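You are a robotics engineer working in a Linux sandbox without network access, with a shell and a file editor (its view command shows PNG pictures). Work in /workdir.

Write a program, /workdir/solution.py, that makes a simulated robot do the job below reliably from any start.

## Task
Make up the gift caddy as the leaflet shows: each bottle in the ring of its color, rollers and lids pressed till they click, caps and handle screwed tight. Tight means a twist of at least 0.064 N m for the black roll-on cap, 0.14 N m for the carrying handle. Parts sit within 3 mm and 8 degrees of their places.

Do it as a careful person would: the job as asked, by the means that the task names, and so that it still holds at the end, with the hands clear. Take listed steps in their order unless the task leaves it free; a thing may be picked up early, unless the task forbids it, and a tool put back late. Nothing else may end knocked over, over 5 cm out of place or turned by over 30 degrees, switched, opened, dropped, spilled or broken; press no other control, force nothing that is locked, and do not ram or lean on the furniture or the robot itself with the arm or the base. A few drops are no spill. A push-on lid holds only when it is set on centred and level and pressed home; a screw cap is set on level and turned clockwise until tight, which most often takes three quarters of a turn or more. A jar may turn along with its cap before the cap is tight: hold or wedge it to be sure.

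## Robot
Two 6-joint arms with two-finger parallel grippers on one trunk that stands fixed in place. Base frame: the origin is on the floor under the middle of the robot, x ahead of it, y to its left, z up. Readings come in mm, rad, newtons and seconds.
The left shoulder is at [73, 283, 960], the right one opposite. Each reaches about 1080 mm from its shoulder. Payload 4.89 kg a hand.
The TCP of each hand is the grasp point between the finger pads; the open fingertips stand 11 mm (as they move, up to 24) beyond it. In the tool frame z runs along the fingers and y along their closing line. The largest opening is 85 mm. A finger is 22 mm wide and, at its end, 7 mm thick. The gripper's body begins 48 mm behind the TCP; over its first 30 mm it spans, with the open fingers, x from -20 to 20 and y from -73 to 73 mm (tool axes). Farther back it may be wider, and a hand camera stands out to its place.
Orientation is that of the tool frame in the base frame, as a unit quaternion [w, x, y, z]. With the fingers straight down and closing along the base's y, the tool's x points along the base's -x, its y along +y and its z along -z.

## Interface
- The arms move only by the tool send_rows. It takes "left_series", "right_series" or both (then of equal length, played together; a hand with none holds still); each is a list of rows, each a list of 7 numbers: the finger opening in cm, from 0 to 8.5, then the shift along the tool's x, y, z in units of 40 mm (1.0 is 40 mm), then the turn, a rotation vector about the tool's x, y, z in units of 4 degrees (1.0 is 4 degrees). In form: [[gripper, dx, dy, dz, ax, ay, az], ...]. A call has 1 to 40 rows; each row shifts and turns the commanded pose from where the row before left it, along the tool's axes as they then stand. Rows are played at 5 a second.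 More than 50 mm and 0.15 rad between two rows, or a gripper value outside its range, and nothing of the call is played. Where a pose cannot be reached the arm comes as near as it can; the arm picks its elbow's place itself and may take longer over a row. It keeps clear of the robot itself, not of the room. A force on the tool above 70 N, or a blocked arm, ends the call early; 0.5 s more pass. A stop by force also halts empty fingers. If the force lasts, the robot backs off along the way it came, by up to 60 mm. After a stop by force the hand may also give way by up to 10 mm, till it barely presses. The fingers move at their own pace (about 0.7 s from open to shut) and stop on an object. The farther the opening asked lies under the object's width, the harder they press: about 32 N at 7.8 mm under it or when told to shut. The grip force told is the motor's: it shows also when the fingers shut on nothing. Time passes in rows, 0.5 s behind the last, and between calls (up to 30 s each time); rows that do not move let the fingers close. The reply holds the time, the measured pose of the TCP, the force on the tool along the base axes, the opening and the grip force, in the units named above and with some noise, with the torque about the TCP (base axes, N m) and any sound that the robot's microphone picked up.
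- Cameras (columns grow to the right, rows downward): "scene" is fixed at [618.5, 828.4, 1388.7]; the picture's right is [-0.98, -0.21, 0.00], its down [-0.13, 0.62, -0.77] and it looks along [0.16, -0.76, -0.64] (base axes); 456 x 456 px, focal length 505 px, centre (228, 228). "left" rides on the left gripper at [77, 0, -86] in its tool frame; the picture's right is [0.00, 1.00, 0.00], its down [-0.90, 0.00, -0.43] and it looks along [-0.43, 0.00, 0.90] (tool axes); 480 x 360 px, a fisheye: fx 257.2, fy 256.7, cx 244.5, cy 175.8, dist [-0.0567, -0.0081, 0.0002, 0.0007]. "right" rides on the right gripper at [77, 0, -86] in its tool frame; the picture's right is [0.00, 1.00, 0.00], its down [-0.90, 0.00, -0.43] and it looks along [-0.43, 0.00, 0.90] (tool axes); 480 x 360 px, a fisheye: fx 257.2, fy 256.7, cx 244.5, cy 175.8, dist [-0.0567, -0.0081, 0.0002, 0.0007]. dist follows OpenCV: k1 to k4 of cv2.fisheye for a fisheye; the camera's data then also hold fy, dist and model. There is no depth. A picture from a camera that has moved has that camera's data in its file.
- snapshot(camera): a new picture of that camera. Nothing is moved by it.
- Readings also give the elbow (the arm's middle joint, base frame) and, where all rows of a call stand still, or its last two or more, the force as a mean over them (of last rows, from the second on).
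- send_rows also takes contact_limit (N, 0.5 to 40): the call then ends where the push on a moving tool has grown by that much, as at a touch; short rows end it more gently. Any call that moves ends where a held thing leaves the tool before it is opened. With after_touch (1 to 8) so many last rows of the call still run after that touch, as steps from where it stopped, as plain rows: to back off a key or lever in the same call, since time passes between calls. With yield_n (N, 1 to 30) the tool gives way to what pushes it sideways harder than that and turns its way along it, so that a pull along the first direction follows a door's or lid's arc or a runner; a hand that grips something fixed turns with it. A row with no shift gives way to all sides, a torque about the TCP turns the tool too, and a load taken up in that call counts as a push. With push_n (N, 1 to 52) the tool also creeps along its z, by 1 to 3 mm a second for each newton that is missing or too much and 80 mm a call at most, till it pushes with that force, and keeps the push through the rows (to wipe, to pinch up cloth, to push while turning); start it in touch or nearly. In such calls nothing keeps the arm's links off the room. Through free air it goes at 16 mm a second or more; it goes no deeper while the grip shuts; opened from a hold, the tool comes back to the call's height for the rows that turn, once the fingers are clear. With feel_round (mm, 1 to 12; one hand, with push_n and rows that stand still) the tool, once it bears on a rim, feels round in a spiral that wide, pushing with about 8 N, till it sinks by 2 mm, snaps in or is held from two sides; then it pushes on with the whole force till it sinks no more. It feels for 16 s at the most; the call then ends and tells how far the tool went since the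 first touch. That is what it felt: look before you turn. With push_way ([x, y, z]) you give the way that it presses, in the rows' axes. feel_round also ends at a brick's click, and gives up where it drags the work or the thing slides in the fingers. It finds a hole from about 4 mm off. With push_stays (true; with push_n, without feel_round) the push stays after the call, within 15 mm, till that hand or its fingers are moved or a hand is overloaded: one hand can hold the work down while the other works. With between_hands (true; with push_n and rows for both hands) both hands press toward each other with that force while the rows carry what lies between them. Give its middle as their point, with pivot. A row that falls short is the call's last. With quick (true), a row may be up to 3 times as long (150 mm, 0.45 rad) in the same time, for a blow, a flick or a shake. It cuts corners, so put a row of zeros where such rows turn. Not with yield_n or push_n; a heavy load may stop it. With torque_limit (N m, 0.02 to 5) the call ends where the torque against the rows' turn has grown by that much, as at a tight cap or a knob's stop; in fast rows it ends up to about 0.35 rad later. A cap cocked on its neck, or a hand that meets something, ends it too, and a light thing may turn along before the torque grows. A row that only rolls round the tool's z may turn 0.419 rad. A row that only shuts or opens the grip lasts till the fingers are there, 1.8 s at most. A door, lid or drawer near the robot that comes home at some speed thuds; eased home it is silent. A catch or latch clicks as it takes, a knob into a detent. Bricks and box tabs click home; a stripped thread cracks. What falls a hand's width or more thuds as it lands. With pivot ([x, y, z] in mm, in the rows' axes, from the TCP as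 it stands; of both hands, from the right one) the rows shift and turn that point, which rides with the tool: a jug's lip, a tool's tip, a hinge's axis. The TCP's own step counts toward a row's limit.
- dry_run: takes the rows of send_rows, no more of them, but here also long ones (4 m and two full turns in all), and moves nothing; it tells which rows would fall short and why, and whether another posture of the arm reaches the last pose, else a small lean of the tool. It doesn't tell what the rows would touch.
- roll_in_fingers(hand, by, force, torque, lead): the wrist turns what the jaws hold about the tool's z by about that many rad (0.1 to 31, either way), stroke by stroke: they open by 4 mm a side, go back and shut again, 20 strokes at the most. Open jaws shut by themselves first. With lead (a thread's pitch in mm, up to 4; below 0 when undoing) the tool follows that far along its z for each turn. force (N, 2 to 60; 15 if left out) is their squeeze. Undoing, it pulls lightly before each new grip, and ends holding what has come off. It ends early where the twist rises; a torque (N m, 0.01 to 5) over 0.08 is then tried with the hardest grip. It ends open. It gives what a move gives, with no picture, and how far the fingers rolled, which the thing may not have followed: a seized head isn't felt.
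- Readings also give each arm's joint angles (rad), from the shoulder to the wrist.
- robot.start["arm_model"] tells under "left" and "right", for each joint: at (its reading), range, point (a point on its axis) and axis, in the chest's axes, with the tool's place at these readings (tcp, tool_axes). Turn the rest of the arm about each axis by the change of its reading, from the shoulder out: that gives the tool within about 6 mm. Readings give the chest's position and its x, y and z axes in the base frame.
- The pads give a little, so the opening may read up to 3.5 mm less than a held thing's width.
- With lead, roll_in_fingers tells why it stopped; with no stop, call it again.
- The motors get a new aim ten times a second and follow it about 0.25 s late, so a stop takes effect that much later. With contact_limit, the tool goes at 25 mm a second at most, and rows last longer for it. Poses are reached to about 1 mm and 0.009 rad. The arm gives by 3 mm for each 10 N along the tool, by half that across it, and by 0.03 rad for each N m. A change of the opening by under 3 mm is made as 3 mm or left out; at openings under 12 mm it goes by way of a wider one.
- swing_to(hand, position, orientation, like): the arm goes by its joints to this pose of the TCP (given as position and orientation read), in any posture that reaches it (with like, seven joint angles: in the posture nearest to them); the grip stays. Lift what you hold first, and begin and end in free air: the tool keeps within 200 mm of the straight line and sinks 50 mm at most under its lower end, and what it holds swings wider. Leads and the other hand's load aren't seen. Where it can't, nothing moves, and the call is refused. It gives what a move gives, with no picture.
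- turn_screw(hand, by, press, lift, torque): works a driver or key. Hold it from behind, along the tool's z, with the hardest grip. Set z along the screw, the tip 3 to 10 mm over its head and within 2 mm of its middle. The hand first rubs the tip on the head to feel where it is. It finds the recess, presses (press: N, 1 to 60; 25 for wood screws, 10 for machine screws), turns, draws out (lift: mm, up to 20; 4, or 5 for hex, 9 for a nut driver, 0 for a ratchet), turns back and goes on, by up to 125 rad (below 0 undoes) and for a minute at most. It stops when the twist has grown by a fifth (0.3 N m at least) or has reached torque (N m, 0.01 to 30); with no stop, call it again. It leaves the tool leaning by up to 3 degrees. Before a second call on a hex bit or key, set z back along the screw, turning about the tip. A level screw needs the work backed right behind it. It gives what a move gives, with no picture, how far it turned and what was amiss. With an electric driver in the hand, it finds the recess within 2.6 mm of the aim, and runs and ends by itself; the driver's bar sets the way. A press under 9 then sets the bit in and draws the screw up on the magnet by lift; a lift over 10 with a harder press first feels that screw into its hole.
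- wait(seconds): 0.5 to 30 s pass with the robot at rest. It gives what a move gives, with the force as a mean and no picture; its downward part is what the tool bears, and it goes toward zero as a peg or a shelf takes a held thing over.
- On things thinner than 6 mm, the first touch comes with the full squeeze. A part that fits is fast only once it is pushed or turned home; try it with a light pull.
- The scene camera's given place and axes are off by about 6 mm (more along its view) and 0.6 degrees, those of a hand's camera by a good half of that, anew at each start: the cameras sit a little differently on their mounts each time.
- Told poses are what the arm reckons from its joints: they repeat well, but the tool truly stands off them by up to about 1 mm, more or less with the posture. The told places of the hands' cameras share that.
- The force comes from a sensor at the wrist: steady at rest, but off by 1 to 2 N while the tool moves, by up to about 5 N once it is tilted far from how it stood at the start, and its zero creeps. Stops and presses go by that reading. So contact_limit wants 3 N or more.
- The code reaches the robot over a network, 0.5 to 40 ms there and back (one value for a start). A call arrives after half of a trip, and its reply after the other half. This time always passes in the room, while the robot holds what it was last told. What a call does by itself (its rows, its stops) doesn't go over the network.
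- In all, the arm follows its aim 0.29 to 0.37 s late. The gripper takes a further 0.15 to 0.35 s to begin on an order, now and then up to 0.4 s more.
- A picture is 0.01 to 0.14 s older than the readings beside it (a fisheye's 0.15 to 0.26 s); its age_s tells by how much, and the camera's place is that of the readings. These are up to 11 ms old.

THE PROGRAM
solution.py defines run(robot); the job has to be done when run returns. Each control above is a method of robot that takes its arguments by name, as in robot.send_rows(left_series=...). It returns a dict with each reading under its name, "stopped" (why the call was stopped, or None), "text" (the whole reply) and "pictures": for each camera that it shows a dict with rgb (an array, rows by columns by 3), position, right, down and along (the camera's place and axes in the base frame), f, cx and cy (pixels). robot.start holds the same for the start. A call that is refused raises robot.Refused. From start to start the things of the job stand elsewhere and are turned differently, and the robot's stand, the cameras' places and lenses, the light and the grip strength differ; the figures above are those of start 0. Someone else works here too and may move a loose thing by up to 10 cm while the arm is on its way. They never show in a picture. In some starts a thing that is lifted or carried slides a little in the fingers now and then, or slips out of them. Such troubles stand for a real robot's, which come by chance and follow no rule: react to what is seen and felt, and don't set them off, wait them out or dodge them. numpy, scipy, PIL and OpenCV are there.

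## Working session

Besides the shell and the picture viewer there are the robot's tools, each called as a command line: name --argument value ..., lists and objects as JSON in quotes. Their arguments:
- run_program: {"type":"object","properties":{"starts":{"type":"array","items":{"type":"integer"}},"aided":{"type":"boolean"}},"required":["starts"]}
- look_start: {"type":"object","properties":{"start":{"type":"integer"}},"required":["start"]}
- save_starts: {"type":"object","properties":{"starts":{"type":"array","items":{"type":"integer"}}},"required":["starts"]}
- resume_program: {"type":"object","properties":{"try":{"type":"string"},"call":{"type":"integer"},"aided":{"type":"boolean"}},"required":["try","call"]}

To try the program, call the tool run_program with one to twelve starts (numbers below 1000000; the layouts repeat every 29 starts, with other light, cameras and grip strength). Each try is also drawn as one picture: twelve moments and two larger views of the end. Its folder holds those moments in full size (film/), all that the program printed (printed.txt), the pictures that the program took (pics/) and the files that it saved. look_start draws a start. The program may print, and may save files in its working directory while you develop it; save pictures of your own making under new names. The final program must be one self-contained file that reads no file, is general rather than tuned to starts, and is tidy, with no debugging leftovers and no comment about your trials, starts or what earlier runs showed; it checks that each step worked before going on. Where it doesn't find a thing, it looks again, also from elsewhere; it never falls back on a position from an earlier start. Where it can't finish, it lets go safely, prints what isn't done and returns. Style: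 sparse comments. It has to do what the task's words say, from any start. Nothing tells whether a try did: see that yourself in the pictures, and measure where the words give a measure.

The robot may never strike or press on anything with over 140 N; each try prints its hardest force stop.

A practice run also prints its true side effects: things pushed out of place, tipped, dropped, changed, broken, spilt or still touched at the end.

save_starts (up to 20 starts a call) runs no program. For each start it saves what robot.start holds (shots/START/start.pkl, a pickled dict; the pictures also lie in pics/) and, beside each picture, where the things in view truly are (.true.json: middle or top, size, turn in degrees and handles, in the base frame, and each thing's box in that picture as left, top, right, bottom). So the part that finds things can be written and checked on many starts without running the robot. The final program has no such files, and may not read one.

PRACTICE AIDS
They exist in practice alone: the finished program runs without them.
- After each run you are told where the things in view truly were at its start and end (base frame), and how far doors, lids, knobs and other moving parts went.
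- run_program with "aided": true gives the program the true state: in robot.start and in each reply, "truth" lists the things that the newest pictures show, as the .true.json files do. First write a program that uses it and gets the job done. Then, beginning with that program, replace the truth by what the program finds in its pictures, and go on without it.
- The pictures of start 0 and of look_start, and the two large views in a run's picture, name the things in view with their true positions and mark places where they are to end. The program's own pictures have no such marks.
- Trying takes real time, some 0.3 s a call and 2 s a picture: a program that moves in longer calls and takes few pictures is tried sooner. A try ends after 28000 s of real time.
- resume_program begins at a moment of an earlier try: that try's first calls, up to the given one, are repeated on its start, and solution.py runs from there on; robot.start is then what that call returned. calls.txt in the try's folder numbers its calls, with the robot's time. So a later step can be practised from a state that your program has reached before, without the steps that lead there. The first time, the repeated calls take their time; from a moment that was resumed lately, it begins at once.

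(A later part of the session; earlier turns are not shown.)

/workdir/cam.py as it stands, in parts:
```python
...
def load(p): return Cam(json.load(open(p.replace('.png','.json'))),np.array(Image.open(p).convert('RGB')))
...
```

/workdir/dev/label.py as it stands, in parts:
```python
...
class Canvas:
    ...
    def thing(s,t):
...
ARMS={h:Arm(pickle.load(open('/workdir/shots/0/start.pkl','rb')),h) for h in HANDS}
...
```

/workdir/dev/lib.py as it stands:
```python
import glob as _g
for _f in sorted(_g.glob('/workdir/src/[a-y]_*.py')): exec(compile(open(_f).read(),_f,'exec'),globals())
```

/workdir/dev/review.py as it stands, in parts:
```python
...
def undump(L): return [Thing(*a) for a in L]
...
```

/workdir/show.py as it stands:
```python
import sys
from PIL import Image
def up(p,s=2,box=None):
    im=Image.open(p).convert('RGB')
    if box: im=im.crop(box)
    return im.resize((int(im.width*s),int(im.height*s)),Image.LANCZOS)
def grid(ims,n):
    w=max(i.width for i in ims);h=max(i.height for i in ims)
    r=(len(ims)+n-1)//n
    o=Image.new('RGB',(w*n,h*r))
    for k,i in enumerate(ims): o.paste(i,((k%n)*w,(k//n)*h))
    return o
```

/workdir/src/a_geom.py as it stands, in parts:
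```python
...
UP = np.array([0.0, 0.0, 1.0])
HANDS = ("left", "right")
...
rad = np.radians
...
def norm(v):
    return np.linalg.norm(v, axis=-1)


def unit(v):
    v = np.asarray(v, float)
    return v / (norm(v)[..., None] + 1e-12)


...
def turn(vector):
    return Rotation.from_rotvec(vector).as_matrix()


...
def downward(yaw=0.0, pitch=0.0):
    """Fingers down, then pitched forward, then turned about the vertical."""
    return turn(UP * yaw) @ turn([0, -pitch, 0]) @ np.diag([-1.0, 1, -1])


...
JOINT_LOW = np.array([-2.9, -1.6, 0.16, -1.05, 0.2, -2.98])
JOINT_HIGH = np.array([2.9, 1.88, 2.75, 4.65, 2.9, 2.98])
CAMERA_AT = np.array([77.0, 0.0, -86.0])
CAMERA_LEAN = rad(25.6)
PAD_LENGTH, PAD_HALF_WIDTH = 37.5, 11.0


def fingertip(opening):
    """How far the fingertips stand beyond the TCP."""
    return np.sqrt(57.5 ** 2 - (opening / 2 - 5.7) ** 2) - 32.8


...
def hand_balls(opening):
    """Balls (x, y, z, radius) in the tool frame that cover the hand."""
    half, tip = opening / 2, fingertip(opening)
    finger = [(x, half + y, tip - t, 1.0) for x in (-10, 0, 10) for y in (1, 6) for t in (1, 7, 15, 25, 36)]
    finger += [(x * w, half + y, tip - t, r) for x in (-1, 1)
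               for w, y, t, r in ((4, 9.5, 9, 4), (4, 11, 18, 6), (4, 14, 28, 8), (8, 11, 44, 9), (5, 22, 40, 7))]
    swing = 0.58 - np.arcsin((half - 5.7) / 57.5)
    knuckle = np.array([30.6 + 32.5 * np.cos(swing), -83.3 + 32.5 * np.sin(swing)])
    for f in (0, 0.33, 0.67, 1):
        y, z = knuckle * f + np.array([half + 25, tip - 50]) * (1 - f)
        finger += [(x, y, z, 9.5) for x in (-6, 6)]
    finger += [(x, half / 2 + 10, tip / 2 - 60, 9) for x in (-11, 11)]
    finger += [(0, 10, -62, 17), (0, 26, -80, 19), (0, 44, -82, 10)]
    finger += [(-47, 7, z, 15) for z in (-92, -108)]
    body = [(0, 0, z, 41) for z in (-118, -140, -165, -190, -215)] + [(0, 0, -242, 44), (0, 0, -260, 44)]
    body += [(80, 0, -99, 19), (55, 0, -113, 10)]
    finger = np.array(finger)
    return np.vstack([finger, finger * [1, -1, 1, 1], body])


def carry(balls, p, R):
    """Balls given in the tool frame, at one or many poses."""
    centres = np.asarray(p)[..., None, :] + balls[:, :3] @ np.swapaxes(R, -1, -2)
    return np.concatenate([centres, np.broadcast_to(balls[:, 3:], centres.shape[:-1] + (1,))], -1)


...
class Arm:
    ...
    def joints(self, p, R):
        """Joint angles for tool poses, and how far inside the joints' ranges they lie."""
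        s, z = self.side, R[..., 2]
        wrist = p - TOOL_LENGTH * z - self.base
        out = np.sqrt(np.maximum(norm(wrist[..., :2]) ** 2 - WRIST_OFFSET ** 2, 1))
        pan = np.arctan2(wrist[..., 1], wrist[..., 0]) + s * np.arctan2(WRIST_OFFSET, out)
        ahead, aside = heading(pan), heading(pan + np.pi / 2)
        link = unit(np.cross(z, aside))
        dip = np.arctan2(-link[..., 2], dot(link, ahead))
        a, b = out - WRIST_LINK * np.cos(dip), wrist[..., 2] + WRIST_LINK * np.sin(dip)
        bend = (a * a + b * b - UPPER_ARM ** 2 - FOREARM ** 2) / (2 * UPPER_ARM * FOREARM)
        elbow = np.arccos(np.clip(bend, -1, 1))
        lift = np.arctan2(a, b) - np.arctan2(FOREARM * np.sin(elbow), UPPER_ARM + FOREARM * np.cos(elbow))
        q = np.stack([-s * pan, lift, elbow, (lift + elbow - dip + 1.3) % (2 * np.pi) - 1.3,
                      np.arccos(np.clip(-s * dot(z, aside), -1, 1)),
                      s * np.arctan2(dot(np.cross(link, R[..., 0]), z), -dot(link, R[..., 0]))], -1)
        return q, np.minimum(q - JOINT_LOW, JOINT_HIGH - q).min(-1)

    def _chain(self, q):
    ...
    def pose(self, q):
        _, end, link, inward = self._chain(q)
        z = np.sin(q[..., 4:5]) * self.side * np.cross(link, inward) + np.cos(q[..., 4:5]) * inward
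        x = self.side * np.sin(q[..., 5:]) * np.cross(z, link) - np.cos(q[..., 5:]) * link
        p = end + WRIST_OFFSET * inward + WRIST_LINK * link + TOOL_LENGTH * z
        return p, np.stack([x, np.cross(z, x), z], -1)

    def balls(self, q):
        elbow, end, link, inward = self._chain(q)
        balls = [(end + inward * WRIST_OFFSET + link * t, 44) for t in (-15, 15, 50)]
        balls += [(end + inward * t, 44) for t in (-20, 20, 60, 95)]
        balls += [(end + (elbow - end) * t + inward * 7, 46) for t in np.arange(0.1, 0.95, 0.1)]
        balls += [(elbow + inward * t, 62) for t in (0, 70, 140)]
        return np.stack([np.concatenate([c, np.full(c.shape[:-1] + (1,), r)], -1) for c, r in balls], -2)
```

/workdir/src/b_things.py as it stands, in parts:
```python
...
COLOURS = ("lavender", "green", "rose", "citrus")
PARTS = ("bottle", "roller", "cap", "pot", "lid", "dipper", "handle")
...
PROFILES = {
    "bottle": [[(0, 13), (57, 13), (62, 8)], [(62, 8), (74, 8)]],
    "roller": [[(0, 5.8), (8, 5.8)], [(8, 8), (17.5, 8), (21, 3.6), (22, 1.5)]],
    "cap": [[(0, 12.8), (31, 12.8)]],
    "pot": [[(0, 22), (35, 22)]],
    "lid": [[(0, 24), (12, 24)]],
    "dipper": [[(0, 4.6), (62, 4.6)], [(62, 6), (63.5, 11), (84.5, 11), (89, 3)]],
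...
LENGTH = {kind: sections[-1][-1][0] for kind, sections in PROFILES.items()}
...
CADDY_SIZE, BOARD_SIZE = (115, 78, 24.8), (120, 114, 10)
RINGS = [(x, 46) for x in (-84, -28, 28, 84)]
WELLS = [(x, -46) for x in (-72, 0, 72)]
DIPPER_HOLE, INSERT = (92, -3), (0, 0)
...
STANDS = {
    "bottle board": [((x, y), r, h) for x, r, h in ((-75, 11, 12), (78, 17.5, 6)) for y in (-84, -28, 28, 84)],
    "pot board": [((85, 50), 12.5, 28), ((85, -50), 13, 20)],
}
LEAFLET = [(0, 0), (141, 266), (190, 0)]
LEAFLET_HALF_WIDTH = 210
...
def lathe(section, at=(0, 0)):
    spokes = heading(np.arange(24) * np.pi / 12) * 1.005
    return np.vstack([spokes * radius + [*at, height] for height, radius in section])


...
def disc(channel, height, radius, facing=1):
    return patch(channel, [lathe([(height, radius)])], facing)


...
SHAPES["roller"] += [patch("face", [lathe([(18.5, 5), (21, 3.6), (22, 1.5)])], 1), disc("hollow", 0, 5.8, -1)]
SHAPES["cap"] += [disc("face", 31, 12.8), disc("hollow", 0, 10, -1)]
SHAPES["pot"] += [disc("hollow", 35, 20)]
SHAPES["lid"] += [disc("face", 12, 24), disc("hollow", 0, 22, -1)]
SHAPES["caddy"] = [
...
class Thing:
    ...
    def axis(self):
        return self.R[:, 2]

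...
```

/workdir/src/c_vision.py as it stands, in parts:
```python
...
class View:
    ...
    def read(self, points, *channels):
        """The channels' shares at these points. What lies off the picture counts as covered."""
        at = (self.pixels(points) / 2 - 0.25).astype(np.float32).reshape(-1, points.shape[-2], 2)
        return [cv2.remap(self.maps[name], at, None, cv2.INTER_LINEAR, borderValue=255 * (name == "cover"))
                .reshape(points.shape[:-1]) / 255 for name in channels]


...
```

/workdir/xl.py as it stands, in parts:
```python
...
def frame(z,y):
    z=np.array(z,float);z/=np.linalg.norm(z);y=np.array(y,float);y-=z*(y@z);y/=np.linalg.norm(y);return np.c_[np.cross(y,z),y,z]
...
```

```bash
cd /workdir; cat dev/t2.log; python - <<'E'
import pickle,numpy as np
for s in range(0,40,3):
    d=pickle.load(open(f'shots/{s}/start.pkl','rb')); print(s,d['left_position'],d['right_position'],np.round(d['right_orientation'],2),d['right_elbow'])
print(d.keys())
E
grep -h -o "stopped in row [0-9]* ([a-z ]*): [^;(]*" -r runs/*/printed.txt | sed 's/row [0-9]*//; s/[0-9]\+ N/N/' | cut -c1-90 | sort | uniq -c
```

```text
722 pictures
1 0.00 176 308 187 30 48 78 427 61 16 135 43 339 79 59 38 89 159 152 80
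3445 0.10 127 167 116 92 71 351 183 101 19 171 49 215 71 54 53 134 74 151 142
7311 0.20 122 159 104 87 68 332 168 96 18 164 47 183 68 51 52 128 74 141 136
11019 0.30 118 155 100 84 67 329 163 91 17 160 45 177 65 49 51 118 70 135 129
14796 0.40 116 150 98 80 63 311 157 89 17 156 43 161 63 47 50 115 70 128 123
18201 0.50 108 145 90 74 58 284 145 85 15 149 40 147 58 43 47 108 65 118 114
20727 0.60 99 135 83 69 52 252 133 77 13 141 37 129 54 40 45 96 62 105 104
22906 0.70 92 128 77 64 50 243 119 73 12 134 35 121 50 38 43 86 57 94 91
0 [696.3, 347.0, 1037.1] [538.3, -157.8, 1078.9] [-0.  0.  1.  0.] [98.8, -403.1, 1383.1]
3 [363.1, 646.2, 1010.6] [534.4, -170.0, 1003.3] [0. 0. 1. 0.] [109.0, -401.0, 1381.9]
6 [585.5, 219.1, 1061.5] [540.6, -147.3, 1093.8] [0. 0. 1. 0.] [102.8, -401.1, 1381.9]
9 [710.3, 349.6, 1019.9] [585.9, -209.9, 1067.3] [0. 0. 1. 0.] [122.9, -404.1, 1380.0]
12 [579.9, 219.0, 989.3] [571.7, -217.8, 1064.5] [0. 0. 1. 0.] [107.9, -407.0, 1382.0]
15 [675.7, 229.3, 1054.6] [625.4, -216.8, 1074.9] [0. 0. 1. 0.] [156.0, -401.0, 1374.0]
18 [586.1, 251.1, 994.2] [540.0, -147.8, 1056.6] [0. 0. 1. 0.] [109.2, -399.1, 1381.9]
21 [538.0, 157.3, 1079.9] [518.1, -294.0, 1016.6] [0. 0. 1. 0.] [45.1, -413.0, 1385.0]
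24 [577.3, 222.7, 1016.2] [644.1, -302.6, 1079.3] [0. 0. 1. 0.] [152.1, -416.0, 1375.2]
27 [570.3, 316.2, 1046.5] [635.6, -223.1, 1056.4] [0. 0. 1. 0.] [167.0, -401.0, 1371.0]
30 [677.3, 302.9, 1007.5] [545.7, -275.5, 1007.3] [-0.  0.  1. -0.] [81.0, -413.1, 1384.1]
33 [649.9, 306.5, 1082.4] [611.1, -261.6, 1087.8] [0. 0. 1. 0.] [128.0, -409.8, 1379.2]
36 [636.8, 293.1, 1050.4] [544.6, -133.1, 1089.2] [0. 0. 1. 0.] [113.0, -397.1, 1380.9]
39 [610.6, 309.5, 990.4] [532.4, -175.5, 1081.4] [0. 0. 1. 0.] [85.0, -407.0, 1384.1]
dict_keys(['stopped', 'text', 't', 'left_position', 'left_orientation', 'left_force', 'left_torque', 'left_gripper_width', 'left_grasp_force', 'left_joint angles', 'left_elbow', 'right_position', 'right_orientation', 'right_force', 'right_torque', 'right_gripper_width', 'right_grasp_force', 'right_joint angles', 'right_elbow', 'chest position', 'chest axes', 'pictures', 'arm_model'])
      7 stopped in  (left hand): the force on the tool changed by as much as was asked
      3 stopped in  (left hand): the force on the tool changed by as much as was asked 
      1 stopped in  (left hand): the held thing left the tool
      1 stopped in  (left hand): the torque grew by the amount asked
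      2 stopped in  (right hand): it sank and bears again, or is held from two sides
      1 stopped in  (right hand): the arm was blocked 
     18 stopped in  (right hand): the force on the tool changed by as much as was asked
      1 stopped in  (right hand): the force on the tool passed its limit at N 
      1 stopped in  (right hand): the torque grew by the amount asked
```

```bash
cd /workdir; python - <<'E'
f='src/b_things.py'; s=open(f).read()
s=s.replace('"lid": [[(0, 24), (12, 24)]],','"lid": [[(0, 24.5), (12, 24.5)]],').replace('disc("face", 12, 24), disc("hollow", 0, 22, -1)','disc("face", 12, 24.5), disc("hollow", 0, 22.5, -1)')
s=s.replace('"cap": [[(0, 12.8), (31, 12.8)]],','"cap": [[(0, 12.7), (31, 12.7)]],').replace('disc("face", 31, 12.8)','disc("face", 31, 12.7)')
open(f,'w').write(s)
E
cat > src/d_plan.py <<'E'
# ---------------------------------------------------------------- planning

Solid = namedtuple("Solid", "p R half round")
Grasp = namedtuple("Grasp", "p R width cost")
Stance = namedtuple("Stance", "cost p R opening")

# Where the pads may close on a part: from height, to height, width.
GRIPS = {
    "bottle": [(0, 57, 26)], "roller": [(8, 17.5, 16)], "cap": [(0, 31, 25.6)], "pot": [(0, 35, 44)],
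    "lid": [(0, 12, 49.5)], "dipper": [(63.5, 84.5, 22), (0, 62, 9.2)], "handle": [(17, 112, 12), (118, 131, 31)],
}
STANDOFF, HOVER, TRAVEL_ROOM = 55.0, 40.0, 20.0
SPINS = turn(UP * (np.arange(24) * np.pi / 12)[:, None])


def box(low, high):
    return Solid(np.add(low, high) / 2, np.eye(3), np.subtract(high, low) / 2, False)


def solids_of(thing):
    def post(at, low, high, radius):
        return Solid(thing.at([*at, (low + high) / 2]), thing.R, np.array([radius, radius, (high - low) / 2]), True)

    if thing.kind in PARTS:
        return [post((0, 0), cut[0][0], cut[-1][0], max(r for _, r in cut)) for cut in PROFILES[thing.kind]]
    if thing.kind == "leaflet":
        x, z = LEAFLET[1]
        R = thing.R @ turn([0, np.arctan2(x, z), 0])
        half = np.array([40, LEAFLET_HALF_WIDTH + 12, np.hypot(x, z) / 2 + 12])
        return [Solid(thing.at([x / 2, 0, z / 2]) + R[:, 0] * 34, R, half, False)]
    x, y, z = CADDY_SIZE if thing.kind == "caddy" else BOARD_SIZE
    return [Solid(thing.p, thing.R, np.array([x, y, z]), False)] + [
        post(at, z, z + height, radius) for at, radius, height in STANDS.get(thing.kind, ())]


def room(balls, solids, others=None, most=TRAVEL_ROOM + 5):
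    """The least distance from each set of balls to the solids and to other balls."""
    flat = np.ascontiguousarray(balls.reshape(-1, 4).T, np.float32)
    centres, radii = flat[:3], flat[3]
    low, high = (centres - radii).min(1) - most, (centres + radii).max(1) + most
    least = radii + most
    for p, R, half, is_round in solids:
        extent = abs(R) @ half
        if (p + extent > low).all() and (p - extent < high).all():
            off = abs(R.T.astype(np.float32) @ centres - (p @ R).astype(np.float32)[:, None])
            if is_round:
                off, half = np.stack([np.hypot(off[0], off[1]), off[2]]), half[1:]
            off = np.maximum(off - half.astype(np.float32)[:, None], 0)
            least = np.minimum(least, np.sqrt((off * off).sum(0)))
    if others is not None:
        near = others[((others[:, :3] + others[:, 3:] > low) & (others[:, :3] - others[:, 3:] < high)).all(1)]
        if len(near):
            least = np.minimum(least, (cdist(centres.T, near[:, :3]) - near[:, 3]).min(1))
    return (least - radii).reshape(balls.shape[:-1]).min(-1)


def skin(part):
    """Small balls that cover a part."""
    rings = [(h, np.interp(h, *zip(*cut))) for cut in PROFILES[part.kind]
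             for h in np.linspace(cut[0][0], cut[-1][0], 2 + int(cut[-1][0] - cut[0][0]) // 12)]
    points = part.at(lathe(rings)[::2])
    return np.column_stack([points, np.ones(len(points))])


def sweep_room(arm, p, R, sweep, solids, others=None):
    """The room along short straight moves, each (opening, back along the tool, up), and the joints' margin."""
    least, margin = np.inf, np.inf
    for opening, back, up in sweep:
        at = p - R[..., 2] * back + UP * up
        q, inside = arm.joints(at, R)
        hand = carry(hand_balls(round(opening)), at, R)
        rest = np.concatenate([hand[..., -BODY_BALLS:, :], arm.balls(q)], -2)
        least = np.minimum(least, room(hand[..., :-BODY_BALLS, :], solids, others))
        least, margin = np.minimum(least, room(rest, solids, others)), np.minimum(margin, inside)
    return least, margin


def strain(clear, margin):
    """A cost that grows as the room or the joints' margin shrinks."""
    cost = 2 / np.clip(clear + 0.5, 0.1, 8) + 0.05 / np.clip(margin + 0.02, 0.01, 0.3)
    return np.where((clear > 0.4) & (margin > 0.01), cost, np.inf)


@lru_cache
def grasps(kind):
    """Tool poses in the part's frame. Each stands for all its turns about the part's axis."""
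    found, own = {}, solids_of(Thing(kind, np.zeros(3), np.eye(3)))
    for low, high, width in GRIPS[kind]:
        tip, line = fingertip(width), np.arange(low, high, 0.25)[:, None] * UP
        for lean in rad(np.arange(-180, 180, 15)):
            R = downward(0, lean)
            shallow = (width / 2 - 1.8 - PAD_HALF_WIDTH * abs(np.cos(lean))) / max(abs(np.sin(lean)), 0.1)
            heights = np.arange(low - 3, high + 5, max(2, (high - low) / 8))
            for depth, height in itertools.product({np.clip(shallow, -6, 12), 6, 12}, heights):
                p = UP * height - R[:, 2] * (tip - depth)
                x, _, z = ((line - p) @ R).T
                contact = np.sum((abs(x) < PAD_HALF_WIDTH) & (z < tip) & (z > tip - PAD_LENGTH)) / 4
                if contact > 6.5 and room(carry(hand_balls(round(width) + 3), p, R), own) > 0.8:
                    cost = 10 / min(contact, 22) + abs(height - LENGTH[kind] / 2) / 200
                    found[lean, *np.round(p)] = Grasp(p, R, width, cost)
    return list(found.values())


def grasp_of(load, width):
    """The grasp by which a hand holds its load, which is given in the tool's frame."""
    return Grasp(-load.p @ load.R, load.R.T, width, 0.0)


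class Station:
    """The ways in which an arm can take a part from one pose, or leave it there."""

    def __init__(self, arm, part, solids, choice=None, others=None):
        self.arm, self.solids, self.others, self.known = arm, solids, others, {}
        self.grasps = choice or grasps(part.kind)
        spins = part.R @ SPINS
        self.p = part.p + np.einsum("sij,gj->gsi", spins, [grasp.p for grasp in self.grasps])
        self.R = spins @ np.array([grasp.R for grasp in self.grasps])[:, None]
        q, margin = arm.joints(self.p, self.R)
        down = -self.R[..., 2, 2]
        self.rough = np.where(down > 0.15, strain(np.inf, margin) + 2 * (1 - down) + 0.05 * abs(q[..., 5]), np.inf)
        self.floor = strain(np.inf, margin)

    def stances(self, index):
        """The ways to stand with one grasp, the best first."""
        if index not in self.known:
            width, able = self.grasps[index].width, np.isfinite(self.rough[index])
            p, R = self.p[index, able], self.R[index, able]
            ease, found = self.rough[index, able] - self.floor[index, able], []
            if able.any():
                shut = self.check(p, R, [(width, 0, up) for up in (0, 15, HOVER)])
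                for play in (18, 10, 5) if np.isfinite(strain(*shut)).any() else ():
                    clear, margin = np.minimum(shut, self.check(p, R, [
                        (width + play, back, 0) for back in (0, 12, 28, STANDOFF)]))
                    costs = ease + strain(np.minimum(clear, play / 2), margin)
                    found += [Stance(costs[i], p[i], R[i], width + play) for i in np.flatnonzero(np.isfinite(costs))]
            self.known[index] = sorted(found, key=lambda stance: stance.cost)
        return self.known[index]

    def check(self, p, R, sweep):
        return sweep_room(self.arm, p, R, sweep, self.solids, self.others)


def best_grasp(*stations, limit=np.inf):
    """The grasp that serves all the stations best: its cost, itself, and its stance at each."""
    bounds = sum(station.rough.min(1) for station in stations) + [grasp.cost for grasp in stations[0].grasps]
    best = None
    for count, index in enumerate(np.argsort(bounds)):
        if bounds[index] + 0.005 * count >= limit:
            break
        if all(station.stances(index) for station in stations):
            grasp, stances = stations[0].grasps[index], [station.stances(index)[0] for station in stations]
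            cost = grasp.cost + sum(stance.cost for stance in stances)
            if cost < limit:
                best, limit = (cost, grasp, *stances), cost
    return best


def strokes(arm, part, solids, others):
    """The best way to screw a part in strokes: cost, grasp, and the turn from which to which."""
    angles = np.arange(48) * np.pi / 24
    spins, best = part.R @ turn(UP * angles[:, None]), None
    width = max(width for _, _, width in GRIPS[part.kind])
    choice = [grasp for grasp in grasps(part.kind) if grasp.width == width and grasp.R[2, 2] < -0.8]
    for grasp in sorted(choice, key=lambda grasp: grasp.cost + 10 * grasp.R[2, 2]):
        base = grasp.cost + 10 * (1 + grasp.R[2, 2])
        if best and base + 1.5 > best[0]:
            break
        p, R = part.p + spins @ grasp.p, spins @ grasp.R
        if arm.joints(p, R)[1].max() < 0.01:
            continue
        sweep = [(width, 0, -6), (width + 10, 0, 0), (width + 10, 20, 0), (width + 10, STANDOFF, 0)]
        costs = np.tile(strain(*np.array(sweep_room(arm, p, R, sweep, solids, others)) - [[1], [0]]), 2)
        for first, count in itertools.product(range(48), (4, 6, 9, 12, 16, 22, 30, 40)):
            cost = base + costs[first:first + count + 1].max() + 16 / count
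            if cost < (best[0] if best else np.inf):
                best = cost, grasp, angles[first] + count * angles[1], angles[first]
    return best


def lookouts(arm, target, distances):
    """Tool poses whose camera sees the target clear of the fingers, with their eyes and joints."""
    yaw, pitch, distance = np.array(list(itertools.product(
        np.arange(16) * np.pi / 8, rad(np.arange(-45, 61, 15)), distances))).T
    R = turn(UP * yaw[:, None]) @ turn([0, -1, 0] * pitch[:, None]) @ downward()
    lean = CAMERA_LEAN - rad(10)
    eye = target - R @ [-np.sin(lean), 0, np.cos(lean)] * distance[:, None]
    p = eye - R @ CAMERA_AT
    q, margin = arm.joints(p, R)
    able = margin > 0.05
    return p[able], R[able], eye[able], q[able]


def route(arm, start, goal, balls, solids, others):
    """Legs of joint angles from one pose to another. The balls are given in the tool frame."""
    def legs(*stops):
        return [np.linspace(a, b, 2 + int(max(abs(b - a).max() / 0.04, norm(arm.pose(a)[0] - arm.pose(b)[0]) / 12)))
                for a, b in zip(stops, stops[1:])]

    def free(way, rising):
        q = np.vstack(way)
        p, R = arm.pose(q)
        clear = room(np.concatenate([carry(balls, p, R), arm.balls(q)], 1), solids, others)
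        margin = arm.joints(p, R)[1]
        need = np.minimum(clear[0] + rising * norm(p - p[0]), clear[-1] + rising * norm(p - p[-1]))
        return (clear >= np.minimum(need - 1, TRAVEL_ROOM)).all() and margin.min() >= min(0, margin[0], margin[-1])

    def raised(pose, height):
        inward = unit((arm.base - pose[0]) * [1, 1, 0])
        q, margin = arm.joints(pose[0] + UP * height + inward * np.arange(0, 100, 10)[:, None], np.tile(pose[1], (10, 1, 1)))
        return q[(margin > 0.02).argmax()]

    first, last = arm.joints(*start)[0], arm.joints(*goal)[0]
    tries = [()]
    for height in (0, 30, 60, 100, 150, 210):
        level = max(start[0][2], goal[0][2]) + height
        a, b = raised(start, level - start[0][2]), raised(goal, level - goal[0][2])
        tries += [(a,), (b,), (a, b)]
    random = np.random.default_rng(0)
    for _ in range(40):
        a, b = raised(start, random.uniform(0, 150)), raised(goal, random.uniform(0, 150))
        tries.append((a, a + (b - a) * random.random(6) + random.normal(0, 0.2, 6) - [0, 0.25, -0.3, 0, 0, 0], b))
    for rising, vias in itertools.product((0.25, 0), tries):
        way = legs(first, *vias, last)
        if free(way, rising):
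            return [leg for leg in way if abs(leg[0] - leg[-1]).max() > 1e-4]
    return None
E
python - <<'E'
f='/workdir/src/a_geom.py'; s=open(f).read()
s=s.replace('''    body = [(0, 0, z, 41) for z in (-118, -140, -165, -190, -215)] + [(0, 0, -242, 44), (0, 0, -260, 44)]
    body += [(80, 0, -99, 19), (55, 0, -113, 10)]
''','''    body = [(0, 0, z, 45) for z in (-122, -142, -165, -190, -215)] + [(0, 0, -242, 49), (0, 0, -260, 49)]
    body += [(55, 0, -113, 14), (80, 0, -99, 23)]
''')
s=s.replace("PAD_LENGTH, PAD_HALF_WIDTH = 37.5, 11.0\n","PAD_LENGTH, PAD_HALF_WIDTH = 37.5, 11.0\nBODY_BALLS = 9\n")
s=s.replace('''        return q, np.minimum(q - JOINT_LOW, JOINT_HIGH - q).min(-1)
''','''        camera = p + R @ hand_balls(0)[-1, :3]
        forearm = self.balls(q)[..., 3:-3, :]
        free = (norm(forearm[..., :3] - camera[..., None, :]) - forearm[..., 3]).min(-1) - hand_balls(0)[-1, 3]
        return q, np.minimum(np.minimum(q - JOINT_LOW, JOINT_HIGH - q).min(-1), free / 100)
''')
s=s.replace("link * t, 44) for t in (-15, 15, 50)]","link * t, 49) for t in (-15, 15, 50)]").replace("inward * t, 44) for t in (-20, 20, 60, 95)]","inward * t, 49) for t in (-20, 20, 60, 95)]").replace("inward * 7, 46)","inward * 7, 51)").replace("inward * t, 62)","inward * t, 67)")
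open(f,'w').write(s)
E
cat > dev/plantest.py <<'E'
from review import *
import time
SEAT=dict(bottle=9,roller=77.5,cap=76,pot=9,lid=36,dipper=9,handle=17)
def lean(g): return round(np.degrees(np.arctan2(g.R[0,2],-g.R[2,2])))
for s in map(int,sys.argv[1:]):
    F=pickle.load(open(f'fits/{s}.pkl','rb')); T=undump(F['things']); tb=F['table']; caddy=T[0]; t0=time.time(); txt=[]
    for t in T[1:3]: t.p[2]=740
    fixed=[box((tb[0],tb[1],600),(1400,700,740)),box((-500,tb[1]-200,0),(1500,tb[1]+8,2000))]
    loose=T[4:]; T=T[:4]
    for kind,places in(('bottle',RINGS),('roller',RINGS),('cap',RINGS),('pot',WELLS),('lid',WELLS),('dipper',[DIPPER_HOLE]),('handle',[INSERT])):
        todo=list(enumerate(places))
        while todo:
            best=None
            for i,at in todo if kind=='bottle' else todo[:1]:
                seat=Thing(kind,caddy.at([*at,SEAT[kind]]),np.eye(3))
                for part in [t for t in loose if t.kind==kind and (kind!='bottle' or t.colour==COLOURS[i])]:
                    S=fixed+[u for t in T+loose if t is not part for u in solids_of(t)]
                    for h in HANDS:
                        r=best_grasp(Station(ARMS[h],part,S),Station(ARMS[h],seat,S),limit=best[0][0] if best else 12)
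                        if r: best=r,h,part,seat,(i,at)
            if best is None:
                i,at=todo[0]; part=[t for t in loose if t.kind==kind and (kind!='bottle' or t.colour==COLOURS[i])][0]; seat=Thing(kind,caddy.at([*at,SEAT[kind]]),np.eye(3))
                S=fixed+[u for t in T+loose if t is not part for u in solids_of(t)]
                a=[best_grasp(Station(ARMS[h],part,S),limit=12) for h in HANDS]; b=[best_grasp(Station(ARMS[h],seat,S),limit=12) for h in HANDS]
                txt.append(f'[{kind} NONE pick{[r and round(float(r[0]),1) for r in a]} seat{[r and round(float(r[0]),1) for r in b]} {np.round(part.middle)} {np.round(part.axis,1)}]'); item=todo[0]
            else:
                r,h,part,seat,item=best
                if r[0]>4.2 or h!=('left' if kind in PARTS[:3] else 'right'): txt.append(f'{kind}{h[0]}{lean(r[1])}:{r[0]:.1f}')
            todo.remove(item); loose.remove(part); T.append(seat)
    print(s,'%.0fs'%(time.time()-t0),' '.join(txt),flush=True)
E
cd dev; export OPENBLAS_NUM_THREADS=1; python -c "
from lib import *
print({k:len(grasps(k)) for k in PARTS})"; time python plantest.py 58 59 60; tail -1 t2.log
```

```text
{'bottle': 657, 'roller': 475, 'cap': 675, 'pot': 468, 'lid': 442, 'dipper': 1072, 'handle': 847}
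58 38s rollerr-45:4.3 rollerl45:4.3 rollerl75:4.5 [roller NONE pick[2.1, None] seat[1.9, 2.3] [752. 340. 758.] [-0.8  0.5  0. ]] lidl15:3.1 dipperl30:2.0 [handle NONE pick[None, 1.5] seat[1.4, 1.2] [ 873. -320.  756.] [ 0.5 -0.9 -0.1]]
59 39s [bottle NONE pick[1.0, None] seat[0.9, 0.9] [974. 273. 753.] [ 1. -0.  0.]] [bottle NONE pick[1.1, 3.2] seat[0.9, 1.0] [981. 156. 753.] [ 1.   0.2 -0. ]] rollerl45:4.2 rollerl45:4.3 [roller NONE pick[2.0, None] seat[1.9, 1.9] [911. 372. 748.] [ 1.   0.3 -0. ]] [roller NONE pick[2.4, 2.3] seat[1.9, 1.9] [755. 130. 758.] [-1.  -0.3  0. ]]
60 32s rollerl45:4.3 rollerl60:4.5 rollerl60:4.6 rollerl-60:6.2 capr75:3.9
25617 0.80 84 121 70 57 44 214 108 67 10 126 32 105 47 34 40 76 51 83 82
real	1m49.190s
user	1m45.940s
sys	0m2.669s
```

```bash
cd /workdir; ls; ls src dev; tail -5 dev/t2.log; wc -l src/*.py; cat src/a_geom.py
```

```text
__pycache__
cal006.pkl
cal1.py
cam.py
collect1.py
dev
ds
pics
prof.py
runs
shots
show.py
solution.py
src
start0
v
xl.py
dev:
boot.py
bundle.py
cal0.pkl
cal0.py
cap4.py
closest.py
data.py
f0.log
f1.log
fit2.py
fitall.py
fits
fits_a
fits_b
fix1.py
fix2.py
fix3.py
label.py
lib.py
meanview.py
mk0.py
mk1.py
net0.pkl
net1.pkl
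net2.pkl
plantest.py
refine.py
resid.py
review.py
rollerkeys.pkl
t1.log
t2.log
train.py

src:
__pycache__
a_geom.py
b_things.py
c_vision.py
d_plan.py
14796 0.40 116 150 98 80 63 311 157 89 17 156 43 161 63 47 50 115 70 128 123
18201 0.50 108 145 90 74 58 284 145 85 15 149 40 147 58 43 47 108 65 118 114
20727 0.60 99 135 83 69 52 252 133 77 13 141 37 129 54 40 45 96 62 105 104
22906 0.70 92 128 77 64 50 243 119 73 12 134 35 121 50 38 43 86 57 94 91
25617 0.80 84 121 70 57 44 214 108 67 10 126 32 105 47 34 40 76 51 83 82
  163 src/a_geom.py
  106 src/b_things.py
  320 src/c_vision.py
  226 src/d_plan.py
  815 total
"""Makes up the gift caddy: bottles, rollers, caps, pots, lids, dipper, handle.

Lengths are in mm, angles in rad. Every part is a solid of revolution, and its pose is
its foot (the middle of its lower end) and its axis.
"""
import base64
import itertools
import lzma
from collections import namedtuple
from functools import lru_cache

import cv2
import numpy as np
from scipy.optimize import least_squares, linear_sum_assignment
from scipy.spatial.distance import cdist
from scipy.spatial.transform import Rotation

UP = np.array([0.0, 0.0, 1.0])
HANDS = ("left", "right")
SIDE = {"left": 1, "right": -1}
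OTHER = {"left": "right", "right": "left"}
rad = np.radians


class Trouble(Exception):
    """A step did not work; the job looks again and goes on."""


def norm(v):
    return np.linalg.norm(v, axis=-1)


def unit(v):
    v = np.asarray(v, float)
    return v / (norm(v)[..., None] + 1e-12)


def dot(a, b):
    return (a * b).sum(-1)


def turn(vector):
    return Rotation.from_rotvec(vector).as_matrix()


def turn_of(matrix):
    return Rotation.from_matrix(matrix).as_rotvec()


def heading(yaw):
    return np.stack([np.cos(yaw), np.sin(yaw), np.zeros_like(yaw)], -1)


def across(axis):
    """Two unit vectors square to the axis; the first is level."""
    first = unit(np.cross(UP, axis)) if abs(axis[2]) < 0.999 else unit(np.cross(axis, [1.0, 0, 0]))
    return first, np.cross(axis, first)


def downward(yaw=0.0, pitch=0.0):
    """Fingers down, then pitched forward, then turned about the vertical."""
    return turn(UP * yaw) @ turn([0, -pitch, 0]) @ np.diag([-1.0, 1, -1])


# ---------------------------------------------------------------- the robot's body

UPPER_ARM, FOREARM, WRIST_LINK, WRIST_OFFSET, TOOL_LENGTH = 425.0, 392.0, 100.0, 134.0, 242.0
JOINT_LOW = np.array([-2.9, -1.6, 0.16, -1.05, 0.2, -2.98])
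JOINT_HIGH = np.array([2.9, 1.88, 2.75, 4.65, 2.9, 2.98])
CAMERA_AT = np.array([77.0, 0.0, -86.0])
CAMERA_LEAN = rad(25.6)
PAD_LENGTH, PAD_HALF_WIDTH = 37.5, 11.0
BODY_BALLS = 9


def fingertip(opening):
    """How far the fingertips stand beyond the TCP."""
    return np.sqrt(57.5 ** 2 - (opening / 2 - 5.7) ** 2) - 32.8


@lru_cache(256)
def hand_balls(opening):
    """Balls (x, y, z, radius) in the tool frame that cover the hand."""
    half, tip = opening / 2, fingertip(opening)
    finger = [(x, half + y, tip - t, 1.0) for x in (-10, 0, 10) for y in (1, 6) for t in (1, 7, 15, 25, 36)]
    finger += [(x * w, half + y, tip - t, r) for x in (-1, 1)
               for w, y, t, r in ((4, 9.5, 9, 4), (4, 11, 18, 6), (4, 14, 28, 8), (8, 11, 44, 9), (5, 22, 40, 7))]
    swing = 0.58 - np.arcsin((half - 5.7) / 57.5)
    knuckle = np.array([30.6 + 32.5 * np.cos(swing), -83.3 + 32.5 * np.sin(swing)])
    for f in (0, 0.33, 0.67, 1):
        y, z = knuckle * f + np.array([half + 25, tip - 50]) * (1 - f)
        finger += [(x, y, z, 9.5) for x in (-6, 6)]
    finger += [(x, half / 2 + 10, tip / 2 - 60, 9) for x in (-11, 11)]
    finger += [(0, 10, -62, 17), (0, 26, -80, 19), (0, 44, -82, 10)]
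    finger += [(-47, 7, z, 15) for z in (-92, -108)]
    body = [(0, 0, z, 45) for z in (-122, -142, -165, -190, -215)] + [(0, 0, -242, 49), (0, 0, -260, 49)]
    body += [(55, 0, -113, 14), (80, 0, -99, 23)]
    finger = np.array(finger)
    return np.vstack([finger, finger * [1, -1, 1, 1], body])


def carry(balls, p, R):
    """Balls given in the tool frame, at one or many poses."""
    centres = np.asarray(p)[..., None, :] + balls[:, :3] @ np.swapaxes(R, -1, -2)
    return np.concatenate([centres, np.broadcast_to(balls[:, 3:], centres.shape[:-1] + (1,))], -1)


def gap(balls, others):
    return (cdist(balls[:, :3], others[:, :3]) - balls[:, 3:] - others[:, 3]).min()


class Arm:
    def __init__(self, start, hand):
        self.side = SIDE[hand]
        self.base = np.add(start["arm_model"][hand]["point"][0], np.round(start["chest position"]))

    def joints(self, p, R):
        """Joint angles for tool poses, and how far inside the joints' ranges they lie."""
        s, z = self.side, R[..., 2]
        wrist = p - TOOL_LENGTH * z - self.base
        out = np.sqrt(np.maximum(norm(wrist[..., :2]) ** 2 - WRIST_OFFSET ** 2, 1))
        pan = np.arctan2(wrist[..., 1], wrist[..., 0]) + s * np.arctan2(WRIST_OFFSET, out)
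        ahead, aside = heading(pan), heading(pan + np.pi / 2)
        link = unit(np.cross(z, aside))
        dip = np.arctan2(-link[..., 2], dot(link, ahead))
        a, b = out - WRIST_LINK * np.cos(dip), wrist[..., 2] + WRIST_LINK * np.sin(dip)
        bend = (a * a + b * b - UPPER_ARM ** 2 - FOREARM ** 2) / (2 * UPPER_ARM * FOREARM)
        elbow = np.arccos(np.clip(bend, -1, 1))
        lift = np.arctan2(a, b) - np.arctan2(FOREARM * np.sin(elbow), UPPER_ARM + FOREARM * np.cos(elbow))
        q = np.stack([-s * pan, lift, elbow, (lift + elbow - dip + 1.3) % (2 * np.pi) - 1.3,
                      np.arccos(np.clip(-s * dot(z, aside), -1, 1)),
                      s * np.arctan2(dot(np.cross(link, R[..., 0]), z), -dot(link, R[..., 0]))], -1)
        camera = p + R @ hand_balls(0)[-1, :3]
        forearm = self.balls(q)[..., 3:-3, :]
        free = (norm(forearm[..., :3] - camera[..., None, :]) - forearm[..., 3]).min(-1) - hand_balls(0)[-1, 3]
        return q, np.minimum(np.minimum(q - JOINT_LOW, JOINT_HIGH - q).min(-1), free / 100)

    def _chain(self, q):
        ahead, aside = heading(-self.side * q[..., 0]), heading(np.pi / 2 - self.side * q[..., 0])

        def along(angle):
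            return np.sin(angle)[..., None] * ahead + np.cos(angle)[..., None] * UP

        elbow = self.base + UPPER_ARM * along(q[..., 1])
        end = elbow + FOREARM * along(q[..., 1] + q[..., 2])
        return elbow, end, along(q[..., 1] + q[..., 2] - q[..., 3] + np.pi / 2), -self.side * aside

    def pose(self, q):
        _, end, link, inward = self._chain(q)
        z = np.sin(q[..., 4:5]) * self.side * np.cross(link, inward) + np.cos(q[..., 4:5]) * inward
        x = self.side * np.sin(q[..., 5:]) * np.cross(z, link) - np.cos(q[..., 5:]) * link
        p = end + WRIST_OFFSET * inward + WRIST_LINK * link + TOOL_LENGTH * z
        return p, np.stack([x, np.cross(z, x), z], -1)

    def balls(self, q):
        elbow, end, link, inward = self._chain(q)
        balls = [(end + inward * WRIST_OFFSET + link * t, 49) for t in (-15, 15, 50)]
        balls += [(end + inward * t, 49) for t in (-20, 20, 60, 95)]
        balls += [(end + (elbow - end) * t + inward * 7, 51) for t in np.arange(0.1, 0.95, 0.1)]
        balls += [(elbow + inward * t, 67) for t in (0, 70, 140)]
        return np.stack([np.concatenate([c, np.full(c.shape[:-1] + (1,), r)], -1) for c, r in balls], -2)
```

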